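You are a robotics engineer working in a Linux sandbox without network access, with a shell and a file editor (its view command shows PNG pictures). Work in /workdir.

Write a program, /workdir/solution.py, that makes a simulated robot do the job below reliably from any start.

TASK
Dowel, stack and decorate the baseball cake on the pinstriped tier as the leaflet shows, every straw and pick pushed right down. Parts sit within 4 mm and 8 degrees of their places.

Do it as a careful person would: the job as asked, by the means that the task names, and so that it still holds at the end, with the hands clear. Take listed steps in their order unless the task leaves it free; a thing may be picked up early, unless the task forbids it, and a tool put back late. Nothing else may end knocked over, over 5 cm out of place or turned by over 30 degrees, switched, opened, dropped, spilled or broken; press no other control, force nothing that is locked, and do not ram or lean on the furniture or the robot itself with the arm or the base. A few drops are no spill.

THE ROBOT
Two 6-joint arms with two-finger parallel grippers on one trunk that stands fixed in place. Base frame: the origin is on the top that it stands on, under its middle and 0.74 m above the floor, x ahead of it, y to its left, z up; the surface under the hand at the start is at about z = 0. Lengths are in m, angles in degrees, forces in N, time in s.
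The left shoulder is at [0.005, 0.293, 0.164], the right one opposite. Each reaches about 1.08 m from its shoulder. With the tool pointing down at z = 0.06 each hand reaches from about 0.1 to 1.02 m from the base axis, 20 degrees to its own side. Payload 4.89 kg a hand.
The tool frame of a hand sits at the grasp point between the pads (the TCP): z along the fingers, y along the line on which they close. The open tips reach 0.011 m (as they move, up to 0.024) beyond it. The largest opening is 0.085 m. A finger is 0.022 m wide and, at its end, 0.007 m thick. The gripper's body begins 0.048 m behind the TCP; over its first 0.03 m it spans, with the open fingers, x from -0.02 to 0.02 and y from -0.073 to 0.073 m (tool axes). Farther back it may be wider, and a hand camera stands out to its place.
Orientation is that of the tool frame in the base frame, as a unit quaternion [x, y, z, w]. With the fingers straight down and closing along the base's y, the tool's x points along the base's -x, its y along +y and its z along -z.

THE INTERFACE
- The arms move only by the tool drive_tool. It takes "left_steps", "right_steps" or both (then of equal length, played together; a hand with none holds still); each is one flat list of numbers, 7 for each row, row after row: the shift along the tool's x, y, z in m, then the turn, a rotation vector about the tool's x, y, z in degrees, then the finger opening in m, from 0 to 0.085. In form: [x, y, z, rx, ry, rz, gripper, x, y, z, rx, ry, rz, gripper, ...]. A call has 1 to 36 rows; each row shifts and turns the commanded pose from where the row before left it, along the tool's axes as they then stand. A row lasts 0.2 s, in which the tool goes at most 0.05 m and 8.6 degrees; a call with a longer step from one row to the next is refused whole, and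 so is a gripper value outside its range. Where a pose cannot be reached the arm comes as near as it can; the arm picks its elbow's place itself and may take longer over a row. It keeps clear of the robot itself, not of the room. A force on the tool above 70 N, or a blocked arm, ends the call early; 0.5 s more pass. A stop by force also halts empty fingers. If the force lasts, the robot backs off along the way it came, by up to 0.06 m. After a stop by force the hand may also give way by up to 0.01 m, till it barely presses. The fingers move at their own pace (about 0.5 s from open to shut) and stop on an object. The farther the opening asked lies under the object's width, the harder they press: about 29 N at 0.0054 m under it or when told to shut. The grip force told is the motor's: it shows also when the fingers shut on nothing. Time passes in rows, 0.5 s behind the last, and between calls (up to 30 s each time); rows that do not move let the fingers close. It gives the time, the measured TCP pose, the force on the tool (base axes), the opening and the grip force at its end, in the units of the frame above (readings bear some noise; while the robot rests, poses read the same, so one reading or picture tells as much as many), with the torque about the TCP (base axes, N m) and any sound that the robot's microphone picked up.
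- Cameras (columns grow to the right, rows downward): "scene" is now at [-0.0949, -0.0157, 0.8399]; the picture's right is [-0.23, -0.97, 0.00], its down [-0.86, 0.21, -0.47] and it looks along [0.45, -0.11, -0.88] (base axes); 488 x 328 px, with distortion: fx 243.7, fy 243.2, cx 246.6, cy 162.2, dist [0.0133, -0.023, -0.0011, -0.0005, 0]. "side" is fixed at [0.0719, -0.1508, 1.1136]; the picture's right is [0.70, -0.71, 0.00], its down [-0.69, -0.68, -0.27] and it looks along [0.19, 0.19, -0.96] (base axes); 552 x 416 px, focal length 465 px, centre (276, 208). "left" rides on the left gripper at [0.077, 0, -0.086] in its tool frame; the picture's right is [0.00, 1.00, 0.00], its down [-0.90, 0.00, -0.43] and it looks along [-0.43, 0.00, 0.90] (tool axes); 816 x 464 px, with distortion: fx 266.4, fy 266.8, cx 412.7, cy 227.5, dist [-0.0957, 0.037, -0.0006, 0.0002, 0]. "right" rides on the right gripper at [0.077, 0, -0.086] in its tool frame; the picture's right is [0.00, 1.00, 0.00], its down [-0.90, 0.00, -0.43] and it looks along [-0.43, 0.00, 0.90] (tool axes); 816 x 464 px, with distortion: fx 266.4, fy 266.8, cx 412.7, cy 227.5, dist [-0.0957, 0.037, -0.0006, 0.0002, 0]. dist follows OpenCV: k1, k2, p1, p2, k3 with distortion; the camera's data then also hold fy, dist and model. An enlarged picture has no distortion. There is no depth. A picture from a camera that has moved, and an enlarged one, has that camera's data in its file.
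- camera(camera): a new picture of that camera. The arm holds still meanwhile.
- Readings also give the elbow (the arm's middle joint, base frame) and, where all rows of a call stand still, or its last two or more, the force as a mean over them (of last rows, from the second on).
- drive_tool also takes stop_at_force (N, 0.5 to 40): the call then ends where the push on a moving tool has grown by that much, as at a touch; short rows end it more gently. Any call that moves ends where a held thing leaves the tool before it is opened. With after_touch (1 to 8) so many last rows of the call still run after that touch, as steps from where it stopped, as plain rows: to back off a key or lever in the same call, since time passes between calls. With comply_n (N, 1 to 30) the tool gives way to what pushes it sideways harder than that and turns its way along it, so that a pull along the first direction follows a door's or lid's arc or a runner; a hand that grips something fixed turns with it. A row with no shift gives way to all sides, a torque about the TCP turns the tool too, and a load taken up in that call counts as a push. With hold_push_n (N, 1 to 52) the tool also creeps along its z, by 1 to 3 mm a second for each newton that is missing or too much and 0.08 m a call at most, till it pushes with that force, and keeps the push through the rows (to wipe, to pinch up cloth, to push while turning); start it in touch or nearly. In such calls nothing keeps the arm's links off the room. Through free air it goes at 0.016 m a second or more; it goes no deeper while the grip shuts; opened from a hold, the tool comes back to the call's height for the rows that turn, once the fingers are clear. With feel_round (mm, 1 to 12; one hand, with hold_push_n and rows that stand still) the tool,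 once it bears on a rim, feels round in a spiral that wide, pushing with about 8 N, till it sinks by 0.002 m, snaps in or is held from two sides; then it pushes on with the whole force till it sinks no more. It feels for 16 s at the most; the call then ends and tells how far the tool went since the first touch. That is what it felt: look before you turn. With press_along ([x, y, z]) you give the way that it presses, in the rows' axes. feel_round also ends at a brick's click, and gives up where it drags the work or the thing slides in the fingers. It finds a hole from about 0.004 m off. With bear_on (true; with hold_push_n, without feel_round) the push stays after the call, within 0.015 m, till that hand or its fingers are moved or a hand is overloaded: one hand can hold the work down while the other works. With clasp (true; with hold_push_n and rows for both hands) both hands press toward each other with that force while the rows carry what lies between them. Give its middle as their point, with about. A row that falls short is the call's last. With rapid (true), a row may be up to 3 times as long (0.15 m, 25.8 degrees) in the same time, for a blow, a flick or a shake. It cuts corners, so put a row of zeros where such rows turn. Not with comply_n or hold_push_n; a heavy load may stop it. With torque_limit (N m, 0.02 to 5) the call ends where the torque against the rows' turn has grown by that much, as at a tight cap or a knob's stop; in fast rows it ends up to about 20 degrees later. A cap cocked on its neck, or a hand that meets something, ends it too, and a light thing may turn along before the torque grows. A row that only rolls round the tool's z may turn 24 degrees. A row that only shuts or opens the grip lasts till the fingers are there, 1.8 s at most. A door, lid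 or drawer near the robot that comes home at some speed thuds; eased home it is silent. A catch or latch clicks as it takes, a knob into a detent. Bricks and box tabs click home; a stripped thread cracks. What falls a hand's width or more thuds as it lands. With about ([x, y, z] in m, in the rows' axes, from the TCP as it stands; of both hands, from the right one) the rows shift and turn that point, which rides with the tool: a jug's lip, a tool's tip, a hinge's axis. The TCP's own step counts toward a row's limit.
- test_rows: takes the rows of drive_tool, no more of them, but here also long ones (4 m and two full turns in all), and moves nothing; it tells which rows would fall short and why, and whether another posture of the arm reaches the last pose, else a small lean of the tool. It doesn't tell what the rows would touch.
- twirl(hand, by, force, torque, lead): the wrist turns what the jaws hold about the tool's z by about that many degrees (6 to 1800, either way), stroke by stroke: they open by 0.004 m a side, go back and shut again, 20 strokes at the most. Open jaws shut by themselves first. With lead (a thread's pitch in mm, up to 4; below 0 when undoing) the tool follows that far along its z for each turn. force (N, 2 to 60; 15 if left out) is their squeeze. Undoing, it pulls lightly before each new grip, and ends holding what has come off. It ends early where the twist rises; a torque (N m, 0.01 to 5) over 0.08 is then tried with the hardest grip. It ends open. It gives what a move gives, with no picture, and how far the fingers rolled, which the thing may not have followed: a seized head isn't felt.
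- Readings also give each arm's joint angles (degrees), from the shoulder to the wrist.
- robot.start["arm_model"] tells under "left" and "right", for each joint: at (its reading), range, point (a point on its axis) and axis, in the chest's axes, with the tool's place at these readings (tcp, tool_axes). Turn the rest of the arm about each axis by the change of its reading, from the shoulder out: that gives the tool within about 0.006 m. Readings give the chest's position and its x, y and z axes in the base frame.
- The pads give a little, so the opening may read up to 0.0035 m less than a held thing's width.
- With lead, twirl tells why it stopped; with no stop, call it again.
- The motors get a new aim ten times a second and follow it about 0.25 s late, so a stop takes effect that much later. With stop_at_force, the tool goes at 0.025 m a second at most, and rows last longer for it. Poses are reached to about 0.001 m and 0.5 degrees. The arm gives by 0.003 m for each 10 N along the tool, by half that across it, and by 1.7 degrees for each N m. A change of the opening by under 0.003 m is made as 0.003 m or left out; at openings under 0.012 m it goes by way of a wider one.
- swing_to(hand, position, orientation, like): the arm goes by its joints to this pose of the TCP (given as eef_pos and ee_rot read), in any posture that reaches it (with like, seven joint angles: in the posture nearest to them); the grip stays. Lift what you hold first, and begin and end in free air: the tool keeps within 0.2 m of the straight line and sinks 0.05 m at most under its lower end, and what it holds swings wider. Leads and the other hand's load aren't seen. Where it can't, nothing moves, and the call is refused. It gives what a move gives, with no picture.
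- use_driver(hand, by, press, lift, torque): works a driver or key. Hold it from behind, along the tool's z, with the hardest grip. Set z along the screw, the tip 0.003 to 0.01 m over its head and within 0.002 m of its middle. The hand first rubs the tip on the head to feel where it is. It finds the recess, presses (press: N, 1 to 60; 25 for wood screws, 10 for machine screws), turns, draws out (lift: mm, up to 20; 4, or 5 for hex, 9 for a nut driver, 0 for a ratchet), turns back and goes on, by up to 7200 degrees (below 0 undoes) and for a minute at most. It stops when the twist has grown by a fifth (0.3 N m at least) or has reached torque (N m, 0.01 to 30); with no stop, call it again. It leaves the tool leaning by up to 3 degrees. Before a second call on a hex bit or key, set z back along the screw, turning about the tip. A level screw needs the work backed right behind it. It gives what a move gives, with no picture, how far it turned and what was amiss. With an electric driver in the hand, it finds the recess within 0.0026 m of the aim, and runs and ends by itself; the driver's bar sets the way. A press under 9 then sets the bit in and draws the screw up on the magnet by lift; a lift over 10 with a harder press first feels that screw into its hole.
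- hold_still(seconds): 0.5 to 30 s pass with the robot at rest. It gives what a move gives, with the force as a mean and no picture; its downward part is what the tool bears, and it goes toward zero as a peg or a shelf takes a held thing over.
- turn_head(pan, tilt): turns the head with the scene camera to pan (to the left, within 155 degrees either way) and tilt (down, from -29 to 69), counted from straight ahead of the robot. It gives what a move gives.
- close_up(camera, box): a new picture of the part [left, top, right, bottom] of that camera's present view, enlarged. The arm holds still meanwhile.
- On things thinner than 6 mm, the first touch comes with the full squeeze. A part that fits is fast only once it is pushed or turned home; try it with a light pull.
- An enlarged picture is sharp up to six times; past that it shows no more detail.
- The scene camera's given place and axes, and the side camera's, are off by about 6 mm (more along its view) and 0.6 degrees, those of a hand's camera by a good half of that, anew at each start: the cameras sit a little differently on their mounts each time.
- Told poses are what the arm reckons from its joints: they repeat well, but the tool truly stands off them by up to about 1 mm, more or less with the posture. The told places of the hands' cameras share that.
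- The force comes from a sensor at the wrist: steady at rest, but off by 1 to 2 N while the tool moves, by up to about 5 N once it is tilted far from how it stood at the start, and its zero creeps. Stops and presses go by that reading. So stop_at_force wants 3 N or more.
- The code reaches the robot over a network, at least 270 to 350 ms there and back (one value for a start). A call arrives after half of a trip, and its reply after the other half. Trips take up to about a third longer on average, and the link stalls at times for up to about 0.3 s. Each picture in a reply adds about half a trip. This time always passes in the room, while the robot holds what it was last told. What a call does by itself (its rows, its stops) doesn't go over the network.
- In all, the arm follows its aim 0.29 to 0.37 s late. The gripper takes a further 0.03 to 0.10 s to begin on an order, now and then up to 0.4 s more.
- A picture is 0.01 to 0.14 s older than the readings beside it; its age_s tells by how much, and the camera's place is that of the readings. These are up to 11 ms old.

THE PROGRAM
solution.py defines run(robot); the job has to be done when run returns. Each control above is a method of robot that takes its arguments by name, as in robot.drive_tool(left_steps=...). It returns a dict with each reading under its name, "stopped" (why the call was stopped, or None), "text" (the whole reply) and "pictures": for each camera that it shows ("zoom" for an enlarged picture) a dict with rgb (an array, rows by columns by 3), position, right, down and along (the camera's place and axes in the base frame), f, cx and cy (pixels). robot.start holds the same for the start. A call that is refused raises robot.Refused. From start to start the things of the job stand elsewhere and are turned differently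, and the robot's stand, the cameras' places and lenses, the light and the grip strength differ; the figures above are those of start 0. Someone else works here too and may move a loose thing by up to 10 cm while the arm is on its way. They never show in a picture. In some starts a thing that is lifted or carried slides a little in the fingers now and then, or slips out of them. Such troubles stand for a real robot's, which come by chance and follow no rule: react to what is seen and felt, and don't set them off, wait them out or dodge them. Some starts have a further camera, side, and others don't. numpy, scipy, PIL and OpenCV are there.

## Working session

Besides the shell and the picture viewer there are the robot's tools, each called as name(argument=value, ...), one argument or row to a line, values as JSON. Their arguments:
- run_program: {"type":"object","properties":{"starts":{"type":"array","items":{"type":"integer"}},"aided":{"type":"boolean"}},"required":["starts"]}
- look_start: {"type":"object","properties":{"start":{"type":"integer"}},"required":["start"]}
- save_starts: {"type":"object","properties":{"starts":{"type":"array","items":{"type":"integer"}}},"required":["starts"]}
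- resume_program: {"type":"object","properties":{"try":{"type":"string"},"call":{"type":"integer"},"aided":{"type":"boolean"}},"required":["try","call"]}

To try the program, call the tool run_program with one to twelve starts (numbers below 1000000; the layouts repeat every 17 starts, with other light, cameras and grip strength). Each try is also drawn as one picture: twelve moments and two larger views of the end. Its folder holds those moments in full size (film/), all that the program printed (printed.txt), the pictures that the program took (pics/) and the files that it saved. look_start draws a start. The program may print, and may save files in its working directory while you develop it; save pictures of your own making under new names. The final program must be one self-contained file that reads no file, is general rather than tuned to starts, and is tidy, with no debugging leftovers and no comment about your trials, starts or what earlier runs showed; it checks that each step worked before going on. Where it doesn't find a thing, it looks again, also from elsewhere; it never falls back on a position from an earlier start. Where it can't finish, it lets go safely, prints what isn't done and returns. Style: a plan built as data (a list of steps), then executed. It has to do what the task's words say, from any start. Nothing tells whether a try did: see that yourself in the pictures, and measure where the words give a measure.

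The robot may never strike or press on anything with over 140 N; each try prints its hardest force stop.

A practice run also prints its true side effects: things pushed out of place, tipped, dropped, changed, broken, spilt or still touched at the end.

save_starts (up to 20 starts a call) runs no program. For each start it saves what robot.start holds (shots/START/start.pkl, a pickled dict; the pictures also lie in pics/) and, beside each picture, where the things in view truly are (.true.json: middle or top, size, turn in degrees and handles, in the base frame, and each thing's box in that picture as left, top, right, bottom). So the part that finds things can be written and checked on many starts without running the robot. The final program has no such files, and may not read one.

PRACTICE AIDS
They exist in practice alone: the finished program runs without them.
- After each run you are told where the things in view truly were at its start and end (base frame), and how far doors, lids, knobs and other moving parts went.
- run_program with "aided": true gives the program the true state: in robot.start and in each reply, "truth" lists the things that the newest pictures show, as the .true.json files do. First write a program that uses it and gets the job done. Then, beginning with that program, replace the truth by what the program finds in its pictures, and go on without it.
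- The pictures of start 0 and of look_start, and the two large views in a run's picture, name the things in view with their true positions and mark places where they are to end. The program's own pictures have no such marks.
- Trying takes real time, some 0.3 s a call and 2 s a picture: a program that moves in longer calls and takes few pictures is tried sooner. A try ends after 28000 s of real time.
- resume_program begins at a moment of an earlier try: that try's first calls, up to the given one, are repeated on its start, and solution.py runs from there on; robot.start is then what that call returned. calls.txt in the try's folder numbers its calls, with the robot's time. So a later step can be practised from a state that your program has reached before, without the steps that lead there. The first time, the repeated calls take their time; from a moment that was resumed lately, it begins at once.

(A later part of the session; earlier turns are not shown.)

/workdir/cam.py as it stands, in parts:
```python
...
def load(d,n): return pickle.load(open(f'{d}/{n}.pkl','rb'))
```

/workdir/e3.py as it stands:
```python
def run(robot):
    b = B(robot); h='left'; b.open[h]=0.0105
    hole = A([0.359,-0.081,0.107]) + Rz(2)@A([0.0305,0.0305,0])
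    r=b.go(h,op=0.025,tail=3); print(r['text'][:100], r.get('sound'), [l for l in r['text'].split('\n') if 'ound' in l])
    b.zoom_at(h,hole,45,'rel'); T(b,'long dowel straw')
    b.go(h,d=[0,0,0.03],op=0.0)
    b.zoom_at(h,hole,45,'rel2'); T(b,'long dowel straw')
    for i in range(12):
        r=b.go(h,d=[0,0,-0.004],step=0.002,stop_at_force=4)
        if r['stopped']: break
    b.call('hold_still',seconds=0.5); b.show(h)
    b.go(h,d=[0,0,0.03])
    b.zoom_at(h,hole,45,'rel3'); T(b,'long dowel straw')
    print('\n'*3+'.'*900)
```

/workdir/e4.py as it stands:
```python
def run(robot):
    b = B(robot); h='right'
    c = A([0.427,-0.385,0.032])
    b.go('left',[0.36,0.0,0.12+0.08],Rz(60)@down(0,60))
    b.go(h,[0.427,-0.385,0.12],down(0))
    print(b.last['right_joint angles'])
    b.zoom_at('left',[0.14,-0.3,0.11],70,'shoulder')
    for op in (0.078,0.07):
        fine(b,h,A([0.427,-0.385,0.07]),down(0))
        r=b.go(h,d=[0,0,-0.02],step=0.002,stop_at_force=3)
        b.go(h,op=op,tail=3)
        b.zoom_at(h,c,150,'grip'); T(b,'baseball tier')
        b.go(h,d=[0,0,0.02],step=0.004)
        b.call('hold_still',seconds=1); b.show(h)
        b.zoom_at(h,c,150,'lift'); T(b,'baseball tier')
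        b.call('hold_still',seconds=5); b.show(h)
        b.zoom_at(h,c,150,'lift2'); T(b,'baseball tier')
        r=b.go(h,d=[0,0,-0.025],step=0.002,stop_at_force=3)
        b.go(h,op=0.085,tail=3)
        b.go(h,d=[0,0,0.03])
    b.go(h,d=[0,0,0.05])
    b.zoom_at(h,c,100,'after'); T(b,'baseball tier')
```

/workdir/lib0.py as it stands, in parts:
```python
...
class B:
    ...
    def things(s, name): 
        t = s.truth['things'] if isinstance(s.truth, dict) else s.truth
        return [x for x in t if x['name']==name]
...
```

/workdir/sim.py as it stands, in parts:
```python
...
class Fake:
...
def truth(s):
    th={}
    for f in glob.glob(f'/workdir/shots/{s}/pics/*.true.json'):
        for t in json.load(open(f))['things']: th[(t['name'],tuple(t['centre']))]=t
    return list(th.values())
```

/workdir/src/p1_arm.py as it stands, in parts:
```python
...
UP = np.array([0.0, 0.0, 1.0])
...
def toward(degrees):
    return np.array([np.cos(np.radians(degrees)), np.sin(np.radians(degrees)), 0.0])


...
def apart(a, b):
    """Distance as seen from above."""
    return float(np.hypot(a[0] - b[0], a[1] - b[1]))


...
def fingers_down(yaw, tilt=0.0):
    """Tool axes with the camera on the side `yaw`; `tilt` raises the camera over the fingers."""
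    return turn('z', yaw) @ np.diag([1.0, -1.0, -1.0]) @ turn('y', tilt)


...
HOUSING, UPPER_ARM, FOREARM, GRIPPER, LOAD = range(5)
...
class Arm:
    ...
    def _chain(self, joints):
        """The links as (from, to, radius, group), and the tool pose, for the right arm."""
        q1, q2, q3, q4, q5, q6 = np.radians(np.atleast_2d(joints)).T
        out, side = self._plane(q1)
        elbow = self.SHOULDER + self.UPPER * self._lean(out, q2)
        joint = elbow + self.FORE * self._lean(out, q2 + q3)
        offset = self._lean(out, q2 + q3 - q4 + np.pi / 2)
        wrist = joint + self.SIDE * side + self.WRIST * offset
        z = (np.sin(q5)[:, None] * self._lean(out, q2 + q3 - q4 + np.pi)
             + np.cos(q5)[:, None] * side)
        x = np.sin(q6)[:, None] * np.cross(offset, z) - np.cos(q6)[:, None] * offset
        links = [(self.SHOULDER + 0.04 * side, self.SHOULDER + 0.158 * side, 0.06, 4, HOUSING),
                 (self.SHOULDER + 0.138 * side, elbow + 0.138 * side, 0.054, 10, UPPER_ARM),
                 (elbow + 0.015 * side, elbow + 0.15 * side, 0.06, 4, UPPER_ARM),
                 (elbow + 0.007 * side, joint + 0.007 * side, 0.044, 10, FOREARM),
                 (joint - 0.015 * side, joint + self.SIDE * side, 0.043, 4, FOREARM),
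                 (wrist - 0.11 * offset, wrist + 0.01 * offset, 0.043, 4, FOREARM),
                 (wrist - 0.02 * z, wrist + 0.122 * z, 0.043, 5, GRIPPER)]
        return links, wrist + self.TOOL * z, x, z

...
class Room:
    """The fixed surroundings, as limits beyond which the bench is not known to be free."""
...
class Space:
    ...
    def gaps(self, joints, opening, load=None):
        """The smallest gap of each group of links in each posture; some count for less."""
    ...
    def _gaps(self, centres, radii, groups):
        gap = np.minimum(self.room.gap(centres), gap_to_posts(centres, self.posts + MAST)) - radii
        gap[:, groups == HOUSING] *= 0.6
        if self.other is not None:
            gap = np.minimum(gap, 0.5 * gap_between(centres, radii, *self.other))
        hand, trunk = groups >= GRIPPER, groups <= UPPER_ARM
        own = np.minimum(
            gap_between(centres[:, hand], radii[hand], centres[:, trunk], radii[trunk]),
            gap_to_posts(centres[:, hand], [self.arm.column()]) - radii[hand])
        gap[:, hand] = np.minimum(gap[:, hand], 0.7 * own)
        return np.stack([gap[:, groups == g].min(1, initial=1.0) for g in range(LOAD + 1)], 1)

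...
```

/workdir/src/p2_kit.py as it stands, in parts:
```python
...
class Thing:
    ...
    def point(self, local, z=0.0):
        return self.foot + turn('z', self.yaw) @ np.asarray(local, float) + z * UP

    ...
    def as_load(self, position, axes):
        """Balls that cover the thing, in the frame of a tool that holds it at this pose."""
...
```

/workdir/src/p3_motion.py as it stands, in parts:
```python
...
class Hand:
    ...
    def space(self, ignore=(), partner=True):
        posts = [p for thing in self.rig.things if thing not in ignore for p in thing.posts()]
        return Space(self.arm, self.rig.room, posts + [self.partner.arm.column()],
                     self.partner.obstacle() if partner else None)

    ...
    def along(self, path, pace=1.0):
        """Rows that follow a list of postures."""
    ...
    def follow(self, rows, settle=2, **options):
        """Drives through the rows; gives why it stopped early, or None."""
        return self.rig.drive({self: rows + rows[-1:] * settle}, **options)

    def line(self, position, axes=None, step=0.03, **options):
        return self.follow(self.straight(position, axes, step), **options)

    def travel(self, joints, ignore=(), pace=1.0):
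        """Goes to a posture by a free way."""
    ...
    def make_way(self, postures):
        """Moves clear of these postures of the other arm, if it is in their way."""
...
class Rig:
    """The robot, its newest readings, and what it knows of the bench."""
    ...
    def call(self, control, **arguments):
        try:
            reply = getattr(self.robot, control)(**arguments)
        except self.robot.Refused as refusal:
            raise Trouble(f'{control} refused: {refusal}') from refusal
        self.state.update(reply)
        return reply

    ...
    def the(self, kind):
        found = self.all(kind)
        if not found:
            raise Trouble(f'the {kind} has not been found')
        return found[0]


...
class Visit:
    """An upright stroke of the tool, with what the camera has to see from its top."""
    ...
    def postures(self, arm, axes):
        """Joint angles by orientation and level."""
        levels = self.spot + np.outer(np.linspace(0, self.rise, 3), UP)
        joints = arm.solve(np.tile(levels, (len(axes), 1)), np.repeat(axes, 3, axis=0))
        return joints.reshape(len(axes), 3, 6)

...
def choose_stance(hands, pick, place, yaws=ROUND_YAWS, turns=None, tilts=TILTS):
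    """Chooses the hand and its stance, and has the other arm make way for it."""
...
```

```bash
cd /workdir; cat >> sim.py <<'E'
def world(s,G):
    Thing,turn,SLOTS,STICKS=G['Thing'],G['turn'],G['SLOTS'],G['STICKS']
    th=truth(s); get=lambda n:[t for t in th if t['name']==n]; out=[]
    for n,k in(('pinstriped tier','base'),('grass tier','grass'),('baseball tier','ball')):
        t=get(n)[0]; out.append(Thing(k,np.array([*t['centre'][:2],0.]),t['yaw']-90))
    P=np.array([t['centre'] for n in('long dowel straw','short dowel straw','centre rod') for t in get(n)]); c=P.mean(0); c[2]=0
    r1=Thing('rack',c,get('centre rod')[0]['yaw'])
    C=get('bat candle'); y=C[0]['yaw']
    if len(C)==5: c=np.mean([t['centre'] for t in C],0)-turn('z',y)@np.mean([SLOTS[i] for i in(0,1,2,3,6)],0)
    else: c=np.array(C[0]['centre'])-turn('z',y)@SLOTS[6]
    c[2]=0; r2=Thing('rack',c,y)
    for r,ks in((r1,['long straw']+['short straw']*3+['long straw']*3+['rod']),(r2,['candle']*4+['yellow pennant','star','candle','red pennant'])):
        out.append(r)
        for k,sl in zip(ks,SLOTS): out.append(Thing(k,r.point(sl,STICKS[k].racked),r.yaw+(180 if k in('yellow pennant','star') else 0)))
    return out
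E
cat > t_plan.py <<'E'
import sys,time
from sim import *
for f in('p1_arm','p2_kit','p3_motion'): exec(open(f'src/{f}.py').read())
def setroom(rig):
    b,g=rig.the('base'),rig.the('grass')
    rig.room=Room(b.foot[1]-0.495,0.7,max(b.foot[0]+0.125,g.foot[0]+0.07),b.foot[1]-0.14,g.foot[1]+0.09)
def one(rig,cands,hole,yaw):
    err=None
    for part in cands:
        k=STICKS[part.kind]
        pick=Visit(part.foot+k.grip*UP,RACK_TOP-k.racked+0.012,0.03,[part.foot+(k.length-0.005)*UP],[part])
        place=Visit(hole+(k.grip-k.sink)*UP,k.sink+0.008,0.024,[hole+0.003*UP],[part])
        if 'straw' in part.kind: place=Visit(hole+0.028*UP,k.grip-0.02,0.024,[hole+0.003*UP],[part])
        try:
            if k.flat: st=choose_stance(rig.hands,pick,place,part.yaw+np.array([0,180.]),[yaw-part.yaw+d for d in range(0,360,k.flat)])
            else: st=choose_stance(rig.hands,pick,place)
            break
        except Trouble as e: err=e
    else: raise err
    h=st.hand; h.opening=0.03
    h.travel(pick.postures(h.arm,st.pick_axes[None])[0,-1]); h.line(pick.spot); h.opening=k.width
    h.load=part.as_load(h.position,h.axes); h.line(pick.spot+pick.rise*UP)
    h.travel(place.postures(h.arm,st.place_axes[None])[0,-1],[part]); h.line(place.spot); h.load=None
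    part.foot=hole-k.sink*UP; part.yaw=yaw; part.placed=True; h.line(place.spot+0.05*UP)
    return '%s%s %.1f t%d'%(part.kind[:2],h.name[0].upper(),st.cost,st.tilt)
for s in (map(int,sys.argv[1:]) if len(sys.argv)>1 else range(17)):
    t0=time.time(); fk=Fake(pickle.load(open(f'shots/{s}/start.pkl','rb')),Arm); rig=Rig(fk); rig.things=world(s,globals()); setroom(rig)
    for h in rig.hands: h.line(np.array([0.47,h.position[1],0.4]),fingers_down(180,25))
    b,g,ball=rig.the('base'),rig.the('grass'),rig.the('ball'); o=[]
    def do(kind,hole,yaw=0):
        c=sorted(rig.all(kind,False),key=lambda t:-t.foot[1] if kind=='candle' else t.foot[1])
        try: o.append(one(rig,c,hole,yaw))
        except Trouble as e: o.append('**%s: %s**'%(kind,e)); rig.things.remove(c[0]); rig.left.load=rig.right.load=None
    for hh in STRAW_HOLES: do('long straw',b.point(hh,BASE_TOP))
    do('rod',b.point((0,0,0),BASE_TOP))
    g.foot=b.foot+BASE_TOP*UP; g.yaw=b.yaw
    for hh in GRASS_HOLES: do('short straw',g.point(hh,GRASS_TOP))
    ball.foot=g.foot+GRASS_TOP*UP
    for hh in CANDLE_HOLES: do('candle',b.point(hh,BASE_TOP))
    do('red pennant',b.point(PENNANT_HOLES[0],BASE_TOP),b.yaw-90); do('yellow pennant',b.point(PENNANT_HOLES[1],BASE_TOP),b.yaw+90)
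    do('star',ball.foot+BALL_TOP*UP,b.yaw+90)
    print(s,'|'.join(o),'rows',fk.rows,'%.0fs'%(time.time()-t0),flush=True)
E
export OMP_NUM_THREADS=1; (python3 t_plan.py 0 1 2 3 4 5 6 7 > v/o1.txt 2>&1 & python3 t_plan.py 8 9 10 11 12 13 14 15 16 > v/o2.txt 2>&1; wait); cat v/o1.txt v/o2.txt
```

```text
0 loL 6.5 t0|loL 6.5 t0|loL 6.5 t0|loL 6.6 t0|roL 0.0 t0|shL 9.4 t24|shL 9.3 t24|shL 9.4 t0|caR 2.0 t-8|caR 3.3 t-8|caR 2.6 t16|caL 2.7 t-8|caL 3.5 t16|reR 0.2 t0|yeR 0.5 t0|stR 0.8 t0 rows 1040 18s
1 loL 6.5 t0|loL 6.5 t0|loL 6.5 t0|loL 6.6 t0|roL 0.0 t0|shL 9.3 t24|shL 9.3 t24|**short straw: no arm can get there**|caL 1.4 t-8|caL 1.8 t-8|caR 1.7 t-8|caL 1.9 t-8|caL 1.5 t-8|reL 0.1 t0|yeR 1.2 t0|stR 0.1 t0 rows 1023 21s
2 loL 6.5 t0|loL 6.5 t0|loL 6.5 t0|loL 6.6 t0|roL 0.0 t0|shL 9.4 t0|shL 9.3 t0|shL 9.3 t24|caR 2.8 t-8|caR 3.6 t-8|caR 2.4 t16|caR 3.4 t16|caR 4.9 t16|reR 0.4 t0|yeR 0.5 t0|stR 0.4 t0 rows 990 16s
3 loL 6.5 t0|loL 6.5 t0|loL 6.5 t0|loL 6.6 t0|roL 0.0 t0|shL 9.3 t24|shL 9.3 t24|shL 9.3 t24|caL 1.3 t-8|caL 3.0 t16|**candle: no free way for the right arm**|caL 1.9 t-8|caR 4.0 t-16|reR 1.4 t8|yeR 0.4 t0|stR 0.3 t0 rows 973 12s
4 loR 6.5 t0|loR 6.5 t0|loR 7.0 t8|loR 6.8 t0|roR 0.0 t0|shR 9.3 t0|shR 9.3 t0|**short straw: no arm can get there**|**candle: no arm can get there**|**candle: no arm can get there**|caR 16.2 t-24|**candle: no arm can get there**|**candle: no arm can get there**|**red pennant: no arm can get there**|**yellow pennant: no arm can get there**|**star: no arm can get there** rows 467 11s
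5 loL 6.5 t0|loL 6.5 t0|loL 6.5 t0|loL 6.6 t0|roL 0.0 t0|shL 9.4 t24|shL 9.3 t24|shL 9.3 t0|caL 1.4 t-8|caL 3.4 t16|caL 1.3 t-8|caL 3.7 t-16|caL 7.1 t24|**red pennant: no free way for the right arm**|**yellow pennant: no free way for the right arm**|stL 1.7 t-16 rows 859 14s
6 loL 6.5 t0|loL 6.5 t0|loL 6.5 t0|loL 6.6 t0|roL 0.0 t0|shL 9.3 t0|shL 9.3 t24|shL 9.4 t24|caL 1.2 t-8|caR 2.9 t16|caR 3.5 t16|caR 4.4 t24|caR 7.0 t16|reL 0.6 t0|**yellow pennant: no free way for the right arm**|**star: no free way for the right arm** rows 942 18s
7 loR 6.5 t0|loR 6.5 t0|loR 6.5 t0|loL 6.6 t0|roL 0.0 t0|shR 9.3 t-24|shL 9.3 t24|**short straw: no arm can get there**|caR 1.6 t-8|caR 3.2 t16|caR 1.4 t-8|caR 1.8 t-8|caR 1.6 t-8|reR 0.4 t0|yeR 0.4 t0|stR 0.3 t0 rows 1028 12s
8 loR 6.5 t0|loR 6.5 t0|loR 6.5 t0|loR 6.8 t0|roR 0.0 t0|shR 9.3 t24|shR 9.3 t-24|shR 9.3 t0|caR 4.1 t-8|caR 6.2 t16|**candle: no free way for the right arm**|**candle: no free way for the right arm**|**candle: no free way for the right arm**|reR 6.9 t0|yeR 6.4 t0|stR 6.5 t0 rows 783 18s
9 loL 6.5 t0|loL 6.5 t0|loL 6.5 t0|loL 6.6 t0|roL 0.0 t0|shL 9.3 t-24|shL 9.3 t0|shL 9.3 t24|caR 1.6 t-8|caR 2.3 t-8|caR 1.6 t-8|caR 2.5 t-8|caR 1.7 t-8|reR 0.2 t0|yeR 0.4 t0|stR 0.2 t0 rows 1001 14s
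10 loL 6.5 t0|loL 6.5 t0|loL 6.5 t0|loL 6.6 t0|roL 0.0 t0|shL 9.4 t0|shL 9.3 t0|shL 9.3 t24|caR 2.4 t16|caR 2.6 t-8|caR 2.0 t-8|caR 3.2 t16|caR 2.8 t16|reR 0.5 t0|yeR 0.6 t0|stR 1.1 t8 rows 1067 22s
11 loL 6.5 t0|loL 6.5 t0|loL 6.5 t0|loL 6.6 t0|roL 0.0 t0|shL 9.4 t24|shL 9.3 t24|shL 9.3 t0|caR 1.9 t-8|caL 3.2 t-8|caR 1.2 t-8|caR 2.9 t-8|caR 1.9 t-8|reR 0.4 t0|yeR 0.5 t0|stR 0.4 t0 rows 1064 14s
12 loR 6.6 t0|loR 6.5 t0|loR 7.0 t8|loR 6.8 t0|roR 0.0 t0|shR 9.3 t0|shR 9.3 t-24|shR 9.3 t0|**candle: no arm can get there**|**candle: no arm can get there**|**candle: no free way for the right arm**|**candle: no free way for the right arm**|**candle: no free way for the right arm**|**red pennant: no arm can get there**|**yellow pennant: no arm can get there**|**star: no arm can get there** rows 484 16s
13 loL 6.5 t0|loL 6.5 t0|loL 6.5 t0|loL 6.6 t0|roL 0.0 t0|shL 9.3 t24|shL 9.3 t24|shL 9.3 t0|caL 1.3 t-8|caL 3.5 t16|caR 1.6 t-8|caR 3.3 t-16|caR 2.1 t-8|reR 0.3 t0|yeR 0.4 t0|stR 0.3 t0 rows 993 18s
14 loL 6.5 t0|loL 6.5 t0|loL 6.5 t0|loL 6.6 t0|roL 0.0 t0|shL 9.3 t24|shL 9.3 t24|**short straw: no arm can get there**|caR 1.9 t-8|caR 3.5 t-16|caR 1.8 t-8|caR 5.1 t24|caR 8.0 t16|reR 0.3 t0|yeR 1.8 t8|stR 1.6 t-16 rows 992 14s
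15 loL 6.5 t0|loL 6.5 t0|loL 6.5 t0|loL 6.6 t0|roL 0.0 t0|shL 9.4 t0|shL 9.3 t0|shL 9.3 t24|caR 1.7 t-8|caR 2.1 t-8|caR 1.4 t-8|caR 3.8 t-16|caR 6.1 t-16|reR 0.2 t0|yeR 5.8 t16|stR 0.8 t-8 rows 1058 17s
16 loL 6.5 t0|loL 6.5 t0|loL 6.5 t0|loL 6.6 t0|roL 0.0 t0|shL 9.3 t24|shL 9.3 t24|shL 11.3 t0|caL 1.7 t-8|caL 3.1 t16|caR 1.6 t-8|caL 2.5 t-8|caL 1.8 t-8|reR 0.2 t0|yeR 1.6 t-8|stR 0.4 t0 rows 1073 15s
```

```bash
cd /workdir; cat > t_x.py <<'E'
from sim import *
for f in('p1_arm','p2_kit','p3_motion'): exec(open(f'src/{f}.py').read())
a=Arm('right')
for s in range(17):
    w=world(s,globals()); g=lambda k:[t for t in w if t.kind==k]
    q1=lambda t:np.degrees(np.arctan2(t.foot[1]+.42,t.foot[0]-.06)-np.arcsin(min(1,.134/apart(t.foot,(.06,-.42)))))
    print(s,'cake',g('base')[0].foot[:2],int(g('base')[0].yaw),'ball',g('ball')[0].foot[:2],int(q1(g('ball')[0])),'picks',g('rack')[1].foot[:2],int(g('rack')[1].yaw),[int(q1(t)) for t in w[-8:]],'straws',g('rack')[0].foot[:2],'grass',g('grass')[0].foot[:2])
E
python3 t_x.py; grep -n "q1\|joint" e3.py e4.py e5.py | head; cat runs/005_start0/calls.txt | head -30
```

```text
0 cake [ 0.359 -0.081] -178 ball [ 0.427 -0.385] -15 picks [ 0.212 -0.334] 118 [-49, -40, -22, 1, -30, -19, -6, 8] straws [0.175 0.174] grass [0.398 0.171]
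1 cake [ 0.329 -0.012] -181 ball [ 0.577 -0.231] 5 picks [ 0.253 -0.285] 61 [-23, -2, 9, 17, -25, -8, 2, 11] straws [0.254 0.243] grass [0.416 0.222]
2 cake [ 0.353 -0.121] -183 ball [ 0.45  -0.379] -13 picks [ 0.25 -0.4 ] 106 [-59, -52, -41, -24, -44, -36, -26, -13] straws [0.288 0.123] grass [0.44  0.161]
3 cake [ 0.362 -0.035] -181 ball [ 0.373 -0.254] 5 picks [ 0.213 -0.307] 102 [-46, -24, -1, 17, -28, -13, 2, 15] straws [0.185 0.235] grass [0.345 0.266]
4 cake [ 0.315 -0.429] -184 ball [ 0.369 -0.666] -58 picks [ 0.206 -0.723] 86 [-92, -92, -91, -91, -85, -84, -82, -80] straws [ 0.283 -0.162] grass [ 0.431 -0.18 ]
5 cake [ 0.298 -0.067] -182 ball [ 0.404 -0.3  ] -2 picks [ 0.203 -0.361] 115 [-66, -69, -57, -16, -41, -32, -18, 0] straws [0.233 0.191] grass [0.399 0.203]
6 cake [ 0.354 -0.025] -1 ball [ 0.49  -0.252] 4 picks [ 0.209 -0.325] 113 [-50, -37, -14, 7, -30, -18, -3, 11] straws [0.244 0.231] grass [0.418 0.243]
7 cake [ 0.352 -0.223] -180 ball [ 0.517 -0.555] -32 picks [ 0.36  -0.553] 95 [-58, -54, -48, -42, -51, -47, -41, -35] straws [0.267 0.013] grass [0.442 0.009]
8 cake [ 0.369 -0.425] -179 ball [ 0.439 -0.676] -51 picks [ 0.204 -0.691] 98 [-90, -91, -93, -96, -83, -83, -83, -83] straws [ 0.282 -0.183] grass [ 0.428 -0.161]
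9 cake [ 0.39  -0.124] -180 ball [ 0.566 -0.334] -5 picks [ 0.304 -0.424] 84 [-54, -43, -31, -17, -45, -36, -26, -15] straws [0.198 0.132] grass [0.433 0.146]
10 cake [ 0.333 -0.119] 5 ball [ 0.465 -0.385] -14 picks [ 0.256 -0.461] 68 [-81, -67, -50, -32, -67, -56, -43, -29] straws [0.181 0.135] grass [0.362 0.116]
11 cake [ 0.307 -0.08 ] -183 ball [ 0.47  -0.315] -4 picks [ 0.272 -0.411] 108 [-54, -48, -39, -25, -41, -35, -26, -14] straws [0.172 0.173] grass [0.35  0.181]
12 cake [ 0.315 -0.431] -184 ball [ 0.424 -0.78 ] -59 picks [ 0.14  -0.678] 93 [-103, -105, -110, -116, -94, -96, -98, -101] straws [ 0.178 -0.169] grass [ 0.382 -0.194]
13 cake [ 0.266 -0.079] -176 ball [ 0.575 -0.311] -2 picks [ 0.282 -0.356] 104 [-40, -30, -17, -2, -30, -21, -10, 0] straws [0.18 0.18] grass [0.386 0.207]
14 cake [ 0.365 -0.132] -178 ball [ 0.535 -0.433] -17 picks [ 0.233 -0.434] 80 [-87, -76, -55, -31, -66, -55, -40, -25] straws [0.247 0.134] grass [0.433 0.105]
15 cake [ 0.384 -0.128] -184 ball [ 0.518 -0.33 ] -5 picks [ 0.251 -0.431] 62 [-86, -63, -40, -22, -67, -52, -37, -23] straws [0.189 0.131] grass [0.404 0.168]
16 cake [ 0.34  -0.032] -180 ball [ 0.588 -0.235] 5 picks [ 0.266 -0.328] 116 [-33, -23, -11, 3, -22, -13, -3, 8] straws [0.21  0.214] grass [0.435 0.193]
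e4.py:6:    print(b.last['right_joint angles'])
e5.py:10:    print(b.last['left_joint angles'],b.last['right_joint angles'])
1 2.8 s drive_tool
2 3.1 s close_up
3 5.8 s drive_tool
4 6.0 s close_up
5 6.5 s close_up
6 6.9 s close_up
7 9.4 s drive_tool
8 9.6 s close_up
9 11.7 s drive_tool
10 14.0 s drive_tool
11 14.3 s close_up
12 16.3 s drive_tool
13 16.6 s close_up
14 17.1 s close_up
15 19.3 s drive_tool
16 19.5 s close_up
17 20.0 s camera
```

```bash
cd /workdir; cat > src/dev.py <<'E'


import pickle, time
np.set_printoptions(precision=4, suppress=True, linewidth=170)
def tr(rig, *names):
    t = rig.state.get('truth') or []
    t = t['things'] if isinstance(t, dict) else t
    return [x for x in t if any(n in x['name'] for n in names)]
def brief(ts): return ' '.join('%s%s y%s t%s' % (t['name'][:4], t['centre'], t['yaw'], t['tilt']) for t in ts)
def keep(rig, pic, name, **more):
    pickle.dump(dict(pic=pic, state={k: v for k, v in rig.state.items() if k != 'pictures'}, **more), open(name + '.pkl', 'wb'))
    cv2.imwrite(name + '.png', pic['rgb'][:, :, ::-1])
def snap(rig, cam, name=None, box=None):
    pic = rig.call('camera', camera=cam)['pictures'][cam] if box is None else rig.call('close_up', camera=cam, box=box)['pictures']['zoom']
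    if name: keep(rig, pic, name)
    return pic
E
cat > e9.py <<'E'
def run(robot):
    rig = Rig(robot); R, L = rig.right, rig.left
    cake = tr(rig, 'pinstr')[0]
    def go(q1, q2, q3):
        s = R.follow(R.along([R.joints, np.array([q1, q2, q3, q2 + q3, 90, 0.])], 0.6)); return s
    if cake['centre'][1] < -0.3:
        for q2, q3 in ((-25, 100), (5, 65)):
            go(-30, q2, q3)
            for q1 in (-45, -55, -62, -68, -74, -80, -90, -105):
                s = go(q1, q2, q3); snap(rig, 'left', 'h%d_%d' % (q2, -q1) if q1 in (-62, -90) else None)
                if not tr(rig, 'pinstr'): snap(rig, 'scene')
                print(q1, q2, R.joints, s, brief(tr(rig, 'pinstr')))
                if s or apart(tr(rig, 'pinstr')[0]['centre'], cake['centre']) > 0.004: break
            cake = tr(rig, 'pinstr')[0]
            go(-30, q2, q3)
    else:
        for q2, q3 in ((-35, 110), (-15, 90), (10, 55)):
            go(0, q2, q3); out = []
            for q1 in (-9, -12, -15, -18, -22, -27):
                s = go(q1, q2, q3); snap(rig, 'side')
                c = sorted(tr(rig, 'candle'), key=lambda t: t['centre'][0])[0]
                out.append((q1, c['centre'], c['tilt']))
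                if c['tilt'] > 1 or s: break
            print(q2, out, s)
            go(0, q2, q3)
E
cat src/p1_arm.py src/p2_kit.py src/p3_motion.py src/dev.py e9.py > solution.py
```

```text
(no output)
```

run_program(
  starts=[12,0],
  aided=true,
)

```text
start 12: the program ran to its end; ended at 31 s after 16 calls; force stops 0; side effects: dowel long0 is still touched; picture: runs/015_start12/film.png
truly, at the start (base frame, m): pinstriped tier middle [0.315, -0.431, 0.054], turned -94.0 degrees; grass tier middle [0.382, -0.194, 0.031], turned -95.0 degrees; baseball tier middle [0.424, -0.78, 0.039], turned 90.0 degrees; long dowel straw middle [0.163, -0.24, 0.067], turned 96.0 degrees; long dowel straw middle [0.199, -0.144, 0.067], turned 96.0 degrees; long dowel straw middle [0.203, -0.189, 0.067], turned 96.0 degrees; long dowel straw middle [0.208, -0.235, 0.067], turned 96.0 degrees; short dowel straw middle [0.148, -0.103, 0.049], turned 96.0 degrees; short dowel straw middle [0.153, -0.148, 0.049], turned 96.0 degrees; short dowel straw middle [0.158, -0.194, 0.049], turned 96.0 degrees; centre rod middle [0.194, -0.098, 0.099], turned 96.0 degrees; bat candle middle [0.113, -0.61, 0.063], turned 93.0 degrees; bat candle middle [0.116, -0.656, 0.063], turned 93.0 degrees; bat candle middle [0.119, -0.702, 0.063], turned 93.0 degrees; bat candle middle [0.122, -0.748, 0.063], turned 93.0 degrees; bat candle middle [0.162, -0.653, 0.063], turned 93.0 degrees
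truly, at the end (base frame, m): pinstriped tier middle [0.319, -0.436, 0.054], turned -93.0 degrees; grass tier middle [0.382, -0.194, 0.031], turned -95.0 degrees; baseball tier middle [0.424, -0.78, 0.039], turned 90.0 degrees; long dowel straw middle [0.162, -0.239, 0.067], turned 92.0 degrees; long dowel straw middle [0.199, -0.144, 0.067], turned 96.0 degrees; long dowel straw middle [0.203, -0.189, 0.067], turned 96.0 degrees; long dowel straw middle [0.208, -0.235, 0.067], turned 96.0 degrees; short dowel straw middle [0.148, -0.103, 0.049], turned 96.0 degrees; short dowel straw middle [0.153, -0.148, 0.049], turned 96.0 degrees; short dowel straw middle [0.158, -0.194, 0.049], turned 96.0 degrees; centre rod middle [0.194, -0.098, 0.099], turned 96.0 degrees; bat candle middle [0.113, -0.61, 0.063], turned 93.0 degrees; bat candle middle [0.116, -0.656, 0.063], turned 93.0 degrees; bat candle middle [0.119, -0.702, 0.063], turned 93.0 degrees; bat candle middle [0.122, -0.748, 0.063], turned 93.0 degrees; bat candle middle [0.162, -0.653, 0.063], turned 93.0 degrees
-45 -25 [-44.8 -25.   99.9  75.   90.3   0.3] None pins[0.315, -0.431, 0.054] y-94.0 t0
-55 -25 [-54.9 -25.  100.1  75.1  90.   -0.3] None pins[0.315, -0.431, 0.054] y-94.0 t0
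-62 -25 [-57.7 -25.  100.1  75.1  89.8  -0.3] stopped in row 4 (right hand): the arm was blocked (upper arm on something outside); the commanded pose is now the measured one pins[0.315, -0.432, 0.053] y-94.0 t0
-45 5 [-44.9   5.   65.   70.1  90.   -0.5] None pins[0.315, -0.432, 0.054] y-94.0 t0
-55 5 [-55.    5.   65.   70.   90.2   0.1] None pins[0.315, -0.432, 0.054] y-94.0 t0
-62 5 [-62.1   4.9  65.1  70.   89.8  -0.1] None pins[0.319, -0.436, 0.052] y-93.0 t1

start 0: the program ran to its end; ended at 28 s after 16 calls; force stops 0; side effects: none; picture: runs/015_start0/film.png
truly, at the start (base frame, m): pinstriped tier middle [0.359, -0.081, 0.054], turned -88.0 degrees; grass tier middle [0.398, 0.171, 0.031], turned -90.0 degrees; baseball tier middle [0.427, -0.385, 0.039], turned -58.0 degrees; long dowel straw middle [0.157, 0.104, 0.067], turned 93.0 degrees; long dowel straw middle [0.197, 0.199, 0.067], turned 93.0 degrees; long dowel straw middle [0.2, 0.153, 0.067], turned 93.0 degrees; long dowel straw middle [0.203, 0.107, 0.067], turned 93.0 degrees; short dowel straw middle [0.148, 0.242, 0.049], turned 93.0 degrees; short dowel straw middle [0.151, 0.196, 0.049], turned 93.0 degrees; short dowel straw middle [0.154, 0.15, 0.049], turned 93.0 degrees; centre rod middle [0.194, 0.245, 0.099], turned 93.0 degrees; bat candle middle [0.159, -0.284, 0.063], turned 118.0 degrees; bat candle middle [0.181, -0.325, 0.063], turned 118.0 degrees; bat candle middle [0.202, -0.365, 0.063], turned 118.0 degrees; bat candle middle [0.224, -0.406, 0.063], turned 118.0 degrees; bat candle middle [0.221, -0.303, 0.063], turned 118.0 degrees
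truly, at the end (base frame, m): pinstriped tier middle [0.359, -0.081, 0.054], turned -88.0 degrees; grass tier middle [0.398, 0.171, 0.031], turned -90.0 degrees; baseball tier middle [0.427, -0.385, 0.039], turned -58.0 degrees; long dowel straw middle [0.157, 0.104, 0.067], turned 93.0 degrees; long dowel straw middle [0.197, 0.199, 0.067], turned 93.0 degrees; long dowel straw middle [0.2, 0.153, 0.067], turned 93.0 degrees; long dowel straw middle [0.203, 0.107, 0.067], turned 93.0 degrees; short dowel straw middle [0.148, 0.242, 0.049], turned 93.0 degrees; short dowel straw middle [0.151, 0.196, 0.049], turned 93.0 degrees; short dowel straw middle [0.154, 0.15, 0.049], turned 93.0 degrees; centre rod middle [0.194, 0.245, 0.099], turned 93.0 degrees; bat candle middle [0.162, -0.284, 0.063], turned 118.0 degrees; bat candle middle [0.181, -0.325, 0.063], turned 118.0 degrees; bat candle middle [0.222, -0.303, 0.063], turned 118.0 degrees; pennant middle [0.187, -0.238, 0.072], turned 118.0 degrees; pennant middle [0.278, -0.409, 0.072], turned -62.0 degrees
-35 [(-9, [0.159, -0.284, 0.063], 0), (-12, [0.159, -0.284, 0.063], 0), (-15, [0.162, -0.285, 0.063], 4)] None
-15 [(-9, [0.162, -0.284, 0.063], 4)] None
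10 [(-9, [0.162, -0.284, 0.063], 4)] None
```

```bash
cd /workdir; python3 - <<'E'
import cv2,numpy as np
a=cv2.imread('runs/015_start12/h-25_62.png'); b=cv2.imread('runs/015_start12/h5_62.png')
f=cv2.imread('runs/015_start12/film.png'); print(f.shape)
import os; print(os.listdir('runs/015_start12/film'))
cv2.imwrite('v/a.png',np.hstack([a,b]))
E
```

```text
(1000, 1280, 3)
['05_14s.png', '11_31s.png', '01_0s.png', '09_26s.png', '03_6s.png', '02_6s.png', '04_14s.png', '07_20s.png', '08_26s.png', '06_20s.png', '00_0s.png', '10_31s.png']
```

View /workdir/runs/015_start12/film.png

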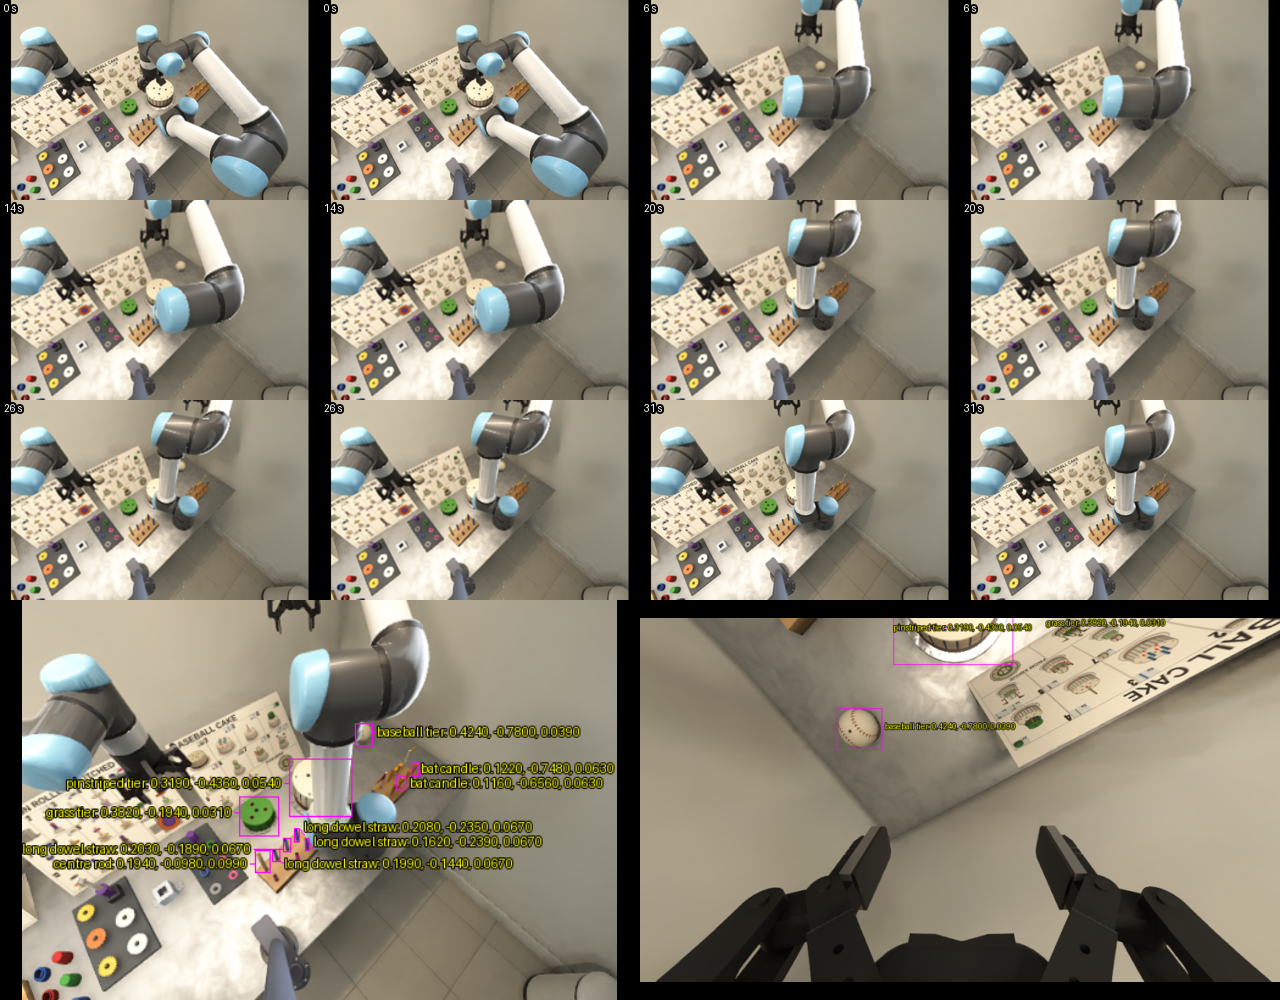

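```bash
cd /workdir; python3 - <<'E'
import re
s=open('src/p1_arm.py').read()
old=s[s.index("        links = [(self.SHOULDER + 0.04"):s.index("        return links, wrist + self.TOOL")]
new='''        root, top = self.SHOULDER + 0.138 * side, elbow + 0.138 * side
        links = [(self.SHOULDER + 0.05 * side, root, 0.06, 2, HOUSING),
                 (root, root, 0.083, 1, HOUSING),
                 (0.85 * root + 0.15 * top, top, 0.08, 7, UPPER_ARM),
                 (elbow + 0.007 * side, joint + 0.007 * side, 0.06, 9, FOREARM),
                 (joint - 0.01 * side, joint + self.SIDE * side, 0.052, 4, FOREARM),
                 (wrist - 0.11 * offset, wrist + 0.005 * offset, 0.05, 4, FOREARM),
                 (wrist - 0.02 * z, wrist + 0.122 * z, 0.044, 5, GRIPPER)]
'''
s=s.replace(old,new).replace("gap[:, groups == HOUSING] *= 0.6","gap[:, groups == HOUSING] *= 2")
open('src/p1_arm.py','w').write(s)
E
cat >> src/dev.py <<'E'
def true_world(rig, th):
    get = lambda n: [t for t in th if t['name'] == n]; out = []
    for n, k in (('pinstriped tier', 'base'), ('grass tier', 'grass'), ('baseball tier', 'ball')):
        t = get(n)[0]; out.append(Thing(k, np.array([*t['centre'][:2], 0.]), t['yaw'] - 90))
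    P = np.array([t['centre'] for n in ('long dowel straw', 'short dowel straw', 'centre rod') for t in get(n)]); c = P.mean(0); c[2] = 0
    r1 = Thing('rack', c, get('centre rod')[0]['yaw'])
    C = get('bat candle'); y = C[0]['yaw']
    if len(C) == 5: c = np.mean([t['centre'] for t in C], 0) - turn('z', y) @ np.mean([SLOTS[i] for i in (0, 1, 2, 3, 6)], 0)
    else: c = np.array(C[0]['centre']) - turn('z', y) @ SLOTS[6]
    c[2] = 0; r2 = Thing('rack', c, y)
    for r, ks in ((r1, ['long straw'] + ['short straw'] * 3 + ['long straw'] * 3 + ['rod']), (r2, ['candle'] * 4 + ['yellow pennant', 'star', 'candle', 'red pennant'])):
        out.append(r)
        for k, sl in zip(ks, SLOTS): out.append(Thing(k, r.point(sl, STICKS[k].racked), r.yaw + (180 if k in ('yellow pennant', 'star') else 0)))
    rig.things = out
    b, g = rig.the('base'), rig.the('grass')
    rig.room = Room(b.foot[1] - 0.495, 0.7, max(b.foot[0] + 0.125, g.foot[0] + 0.07), b.foot[1] - 0.14, g.foot[1] + 0.09)
def show(h, tag=''):
    print(tag, h.name, 't', h.rig.state['time_s'], h.position, 'F', h.force, 'w', h.width, 'g', h.squeeze, h.rig.state['stopped'] or '')
E
cat > e10.py <<'E'
def run(robot):
    rig = Rig(robot); R, L = rig.right, rig.left
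    true_world(rig, tr(rig, ''))
    b = rig.the('base'); az = 140; W = 0.05
    axes = fingers_down(az + 180, 25)
    spot = b.foot + 0.145 * toward(az) + 0.03 * UP
    v = Visit(spot + 0.02 * UP, 0.14, W, [])
    q = v.postures(L.arm, axes[None])[0]; print(q)
    R.make_way(q); print(R.joints)
    L.opening = W; print(L.space().gaps(q, W))
    L.travel(q[-1]); L.line(spot + 0.003 * UP); show(L)
    L.line(spot - 0.012 * UP, step=0.001, stop_at_force=4); show(L, 'table')
    L.line(L.position + 0.002 * UP); show(L)
    snap(rig, 'left', 'push0')
    for k in range(5):
        L.line(L.position - 0.018 * toward(az), step=0.004); show(L)
        snap(rig, 'left', 'push%d' % (k + 1)); print(brief(tr(rig, 'pinstr')))
    L.line(L.position + 0.01 * toward(az) + 0.01 * UP); L.line(L.position + 0.12 * UP + 0.03 * toward(az))
E
cat src/p1_arm.py src/p2_kit.py src/p3_motion.py src/dev.py e10.py > solution.py; python3 - <<'E'
from sim import *
exec(open('solution.py').read())
st=pickle.load(open('shots/4/start.pkl','rb')); st['truth']=truth(4)
snap=lambda *a:None
run(Fake(st,Arm))
E
```

```text
[[  73.425    41.7848   87.432   150.482   103.4618 -149.1135]
 [  73.425    36.3265   84.9211  142.5128  103.4618 -149.1135]
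 [  73.425    32.0106   80.6967  133.9724  103.4618 -149.1135]]
[ 83.9998 -19.9998  54.9999  35.0001  90.     -30.8001]
[[0.162  0.0029 0.0355 0.0191 1.    ]
 [0.162  0.0307 0.0721 0.0191 1.    ]
 [0.162  0.0551 0.0828 0.0249 1.    ]]
 left t 0.0 [ 0.2039 -0.3358  0.033 ] F [0. 0. 0.] w 0.05 g 0.1 
table left t 0.0 [ 0.2039 -0.3358  0.018 ] F [0. 0. 0.] w 0.05 g 0.1 
 left t 0.0 [ 0.2039 -0.3358  0.02  ] F [0. 0. 0.] w 0.05 g 0.1 
 left t 0.0 [ 0.2177 -0.3474  0.02  ] F [0. 0. 0.] w 0.05 g 0.1 
pins[0.315, -0.429, 0.054] y-94.0 t0
 left t 0.0 [ 0.2315 -0.3589  0.02  ] F [0. 0. 0.] w 0.05 g 0.1 
pins[0.315, -0.429, 0.054] y-94.0 t0
 left t 0.0 [ 0.2453 -0.3705  0.02  ] F [0. 0. 0.] w 0.05 g 0.1 
pins[0.315, -0.429, 0.054] y-94.0 t0
 left t 0.0 [ 0.2591 -0.3821  0.02  ] F [0. 0. 0.] w 0.05 g 0.1 
pins[0.315, -0.429, 0.054] y-94.0 t0
 left t 0.0 [ 0.2729 -0.3936  0.02  ] F [0. 0. 0.] w 0.05 g 0.1 
pins[0.315, -0.429, 0.054] y-94.0 t0
```

```bash
cd /workdir; sed -i 's/az = 140; W = 0.05/az = 140; W = 0.03/; s/fingers_down(az + 180, 25)/fingers_down(az + 180, 6)/' e10.py; sed -i 's/    snap(rig, .left., .push0.)/    snap(rig, "left", "push0", [250, 140, 570, 320])/' e10.py; cat src/p1_arm.py src/p2_kit.py src/p3_motion.py src/dev.py e10.py > solution.py; python3 - <<'E' | head -8
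from sim import *
exec(open('solution.py').read())
st=pickle.load(open('shots/4/start.pkl','rb')); st['truth']=truth(4)
snap=lambda *a:None
run(Fake(st,Arm))
E
python3 - <<'E'
import sys; sys.path.insert(0,'/workdir')
from sim import *
import json
open('/workdir/src/truths.py','w').write('TRUTHS='+repr({s:[{k:t[k] for k in('name','centre','yaw')} for t in truth(s)] for s in range(17)})+'\n')
E
sed -i "s/true_world(rig, tr(rig, ''))/true_world(rig, TRUTHS[4])/" e10.py; cat src/p1_arm.py src/p2_kit.py src/p3_motion.py src/dev.py src/truths.py e10.py > solution.py
```

```text
[[  70.1477   43.8944   74.871   123.9586   93.0093 -149.9888]
 [  70.1477   39.7571   71.0272  115.9774   93.0093 -149.9888]
 [  70.1477   36.8765   65.2501  107.3197   93.0093 -149.9888]]
[ 68.      -4.9994  29.999   24.9996  90.     -30.8   ]
[[ 0.162  -0.0017  0.0587  0.0226  1.    ]
 [ 0.162   0.0149  0.0675  0.027   1.    ]
 [ 0.162   0.0282  0.0696  0.035   1.    ]]
 left t 0.0 [ 0.2039 -0.3358  0.033 ] F [0. 0. 0.] w 0.03 g 0.1 
```

run_program(
  starts=[4],
  aided=true,
)

```text
start 4: the program ran to its end; ended at 42 s after 18 calls; force stops 0; side effects: none; picture: runs/016_start4/film.png
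truly, at the start (base frame, m): pinstriped tier middle [0.315, -0.429, 0.054], turned -94.0 degrees; grass tier middle [0.431, -0.18, 0.031], turned -86.0 degrees; baseball tier middle [0.369, -0.666, 0.039], turned -27.0 degrees; long dowel straw middle [0.26, -0.231, 0.067], turned 90.0 degrees; long dowel straw middle [0.306, -0.139, 0.067], turned 90.0 degrees; long dowel straw middle [0.306, -0.185, 0.067], turned 90.0 degrees; long dowel straw middle [0.306, -0.231, 0.067], turned 90.0 degrees; short dowel straw middle [0.26, -0.093, 0.049], turned 90.0 degrees; short dowel straw middle [0.26, -0.139, 0.049], turned 90.0 degrees; short dowel straw middle [0.26, -0.185, 0.049], turned 90.0 degrees; centre rod middle [0.306, -0.093, 0.099], turned 90.0 degrees; bat candle middle [0.231, -0.702, 0.063], turned 86.0 degrees; pennant middle [0.237, -0.628, 0.072], turned 86.0 degrees; pennant middle [0.222, -0.822, 0.072], turned -94.0 degrees; star topper middle [0.227, -0.748, 0.061], turned -94.0 degrees; cake leaflet middle [0.622, -0.275, 0.133], turned -90.0 degrees
truly, at the end (base frame, m): pinstriped tier middle [0.373, -0.478, 0.054], turned -93.0 degrees; grass tier middle [0.431, -0.18, 0.031], turned -86.0 degrees; baseball tier middle [0.369, -0.666, 0.039], turned -27.0 degrees; long dowel straw middle [0.26, -0.231, 0.067], turned 90.0 degrees; long dowel straw middle [0.306, -0.139, 0.067], turned 90.0 degrees; long dowel straw middle [0.306, -0.185, 0.067], turned 90.0 degrees; long dowel straw middle [0.306, -0.231, 0.067], turned 90.0 degrees; short dowel straw middle [0.26, -0.093, 0.049], turned 90.0 degrees; short dowel straw middle [0.26, -0.139, 0.049], turned 90.0 degrees; short dowel straw middle [0.26, -0.185, 0.049], turned 90.0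 degrees; centre rod middle [0.306, -0.093, 0.099], turned 90.0 degrees; bat candle middle [0.185, -0.698, 0.063], turned 86.0 degrees; bat candle middle [0.231, -0.702, 0.063], turned 86.0 degrees; pennant middle [0.237, -0.628, 0.072], turned 86.0 degrees; pennant middle [0.222, -0.822, 0.072], turned -94.0 degrees; star topper middle [0.227, -0.748, 0.061], turned -94.0 degrees
[[  70.1477   43.8944   74.871   123.9586   93.0093 -149.9888]
 [  70.1477   39.7571   71.0272  115.9774   93.0093 -149.9888]
 [  70.1477   36.8765   65.2501  107.3197   93.0093 -149.9888]]
[ 68.2  -5.   30.2  25.   90.1 -30.5]
[[ 0.162  -0.0017  0.0587  0.0226  1.    ]
 [ 0.162   0.0149  0.0676  0.027   1.    ]
 [ 0.162   0.0282  0.0697  0.035   1.    ]]
 left t 15.3 [ 0.2034 -0.3354  0.033 ] F [-0.1 -0.1  0.6] w 0.03 g 0.0 
table left t 19.0 [ 0.2034 -0.3359  0.0242] F [-0.1  0.9  0.6] w 0.03 g 0.0 stopped in row 15 (left hand): the force on the tool changed by as much as was asked; the commanded pose now lies on the row's line, as far along as the tool got
 left t 20.9 [ 0.2037 -0.3359  0.0262] F [0.2 0.3 0.5] w 0.03 g 0.0 
 left t 24.0 [ 0.216  -0.3464  0.0262] F [-4.9  4.1  1.8] w 0.03 g 0.5 
pins[0.318, -0.431, 0.054] y-94.0 t0
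 left t 27.2 [ 0.2295 -0.3579  0.0266] F [-5.5  5.3  2.3] w 0.03 g 0.0 
pins[0.331, -0.443, 0.054] y-94.0 t0
 left t 30.4 [ 0.2433 -0.3692  0.027 ] F [-5.5  5.1  2.7] w 0.03 g 0.1 
pins[0.345, -0.454, 0.054] y-94.0 t0
 left t 33.5 [ 0.2579 -0.3817  0.027 ] F [-4.1  2.1  0.9] w 0.03 g 1.0 
pins[0.36, -0.467, 0.054] y-94.0 t0
 left t 36.7 [ 0.2713 -0.3929  0.0271] F [-5.1  3.7  1.6] w 0.03 g 0.5 
pins[0.373, -0.478, 0.054] y-93.0 t0
```

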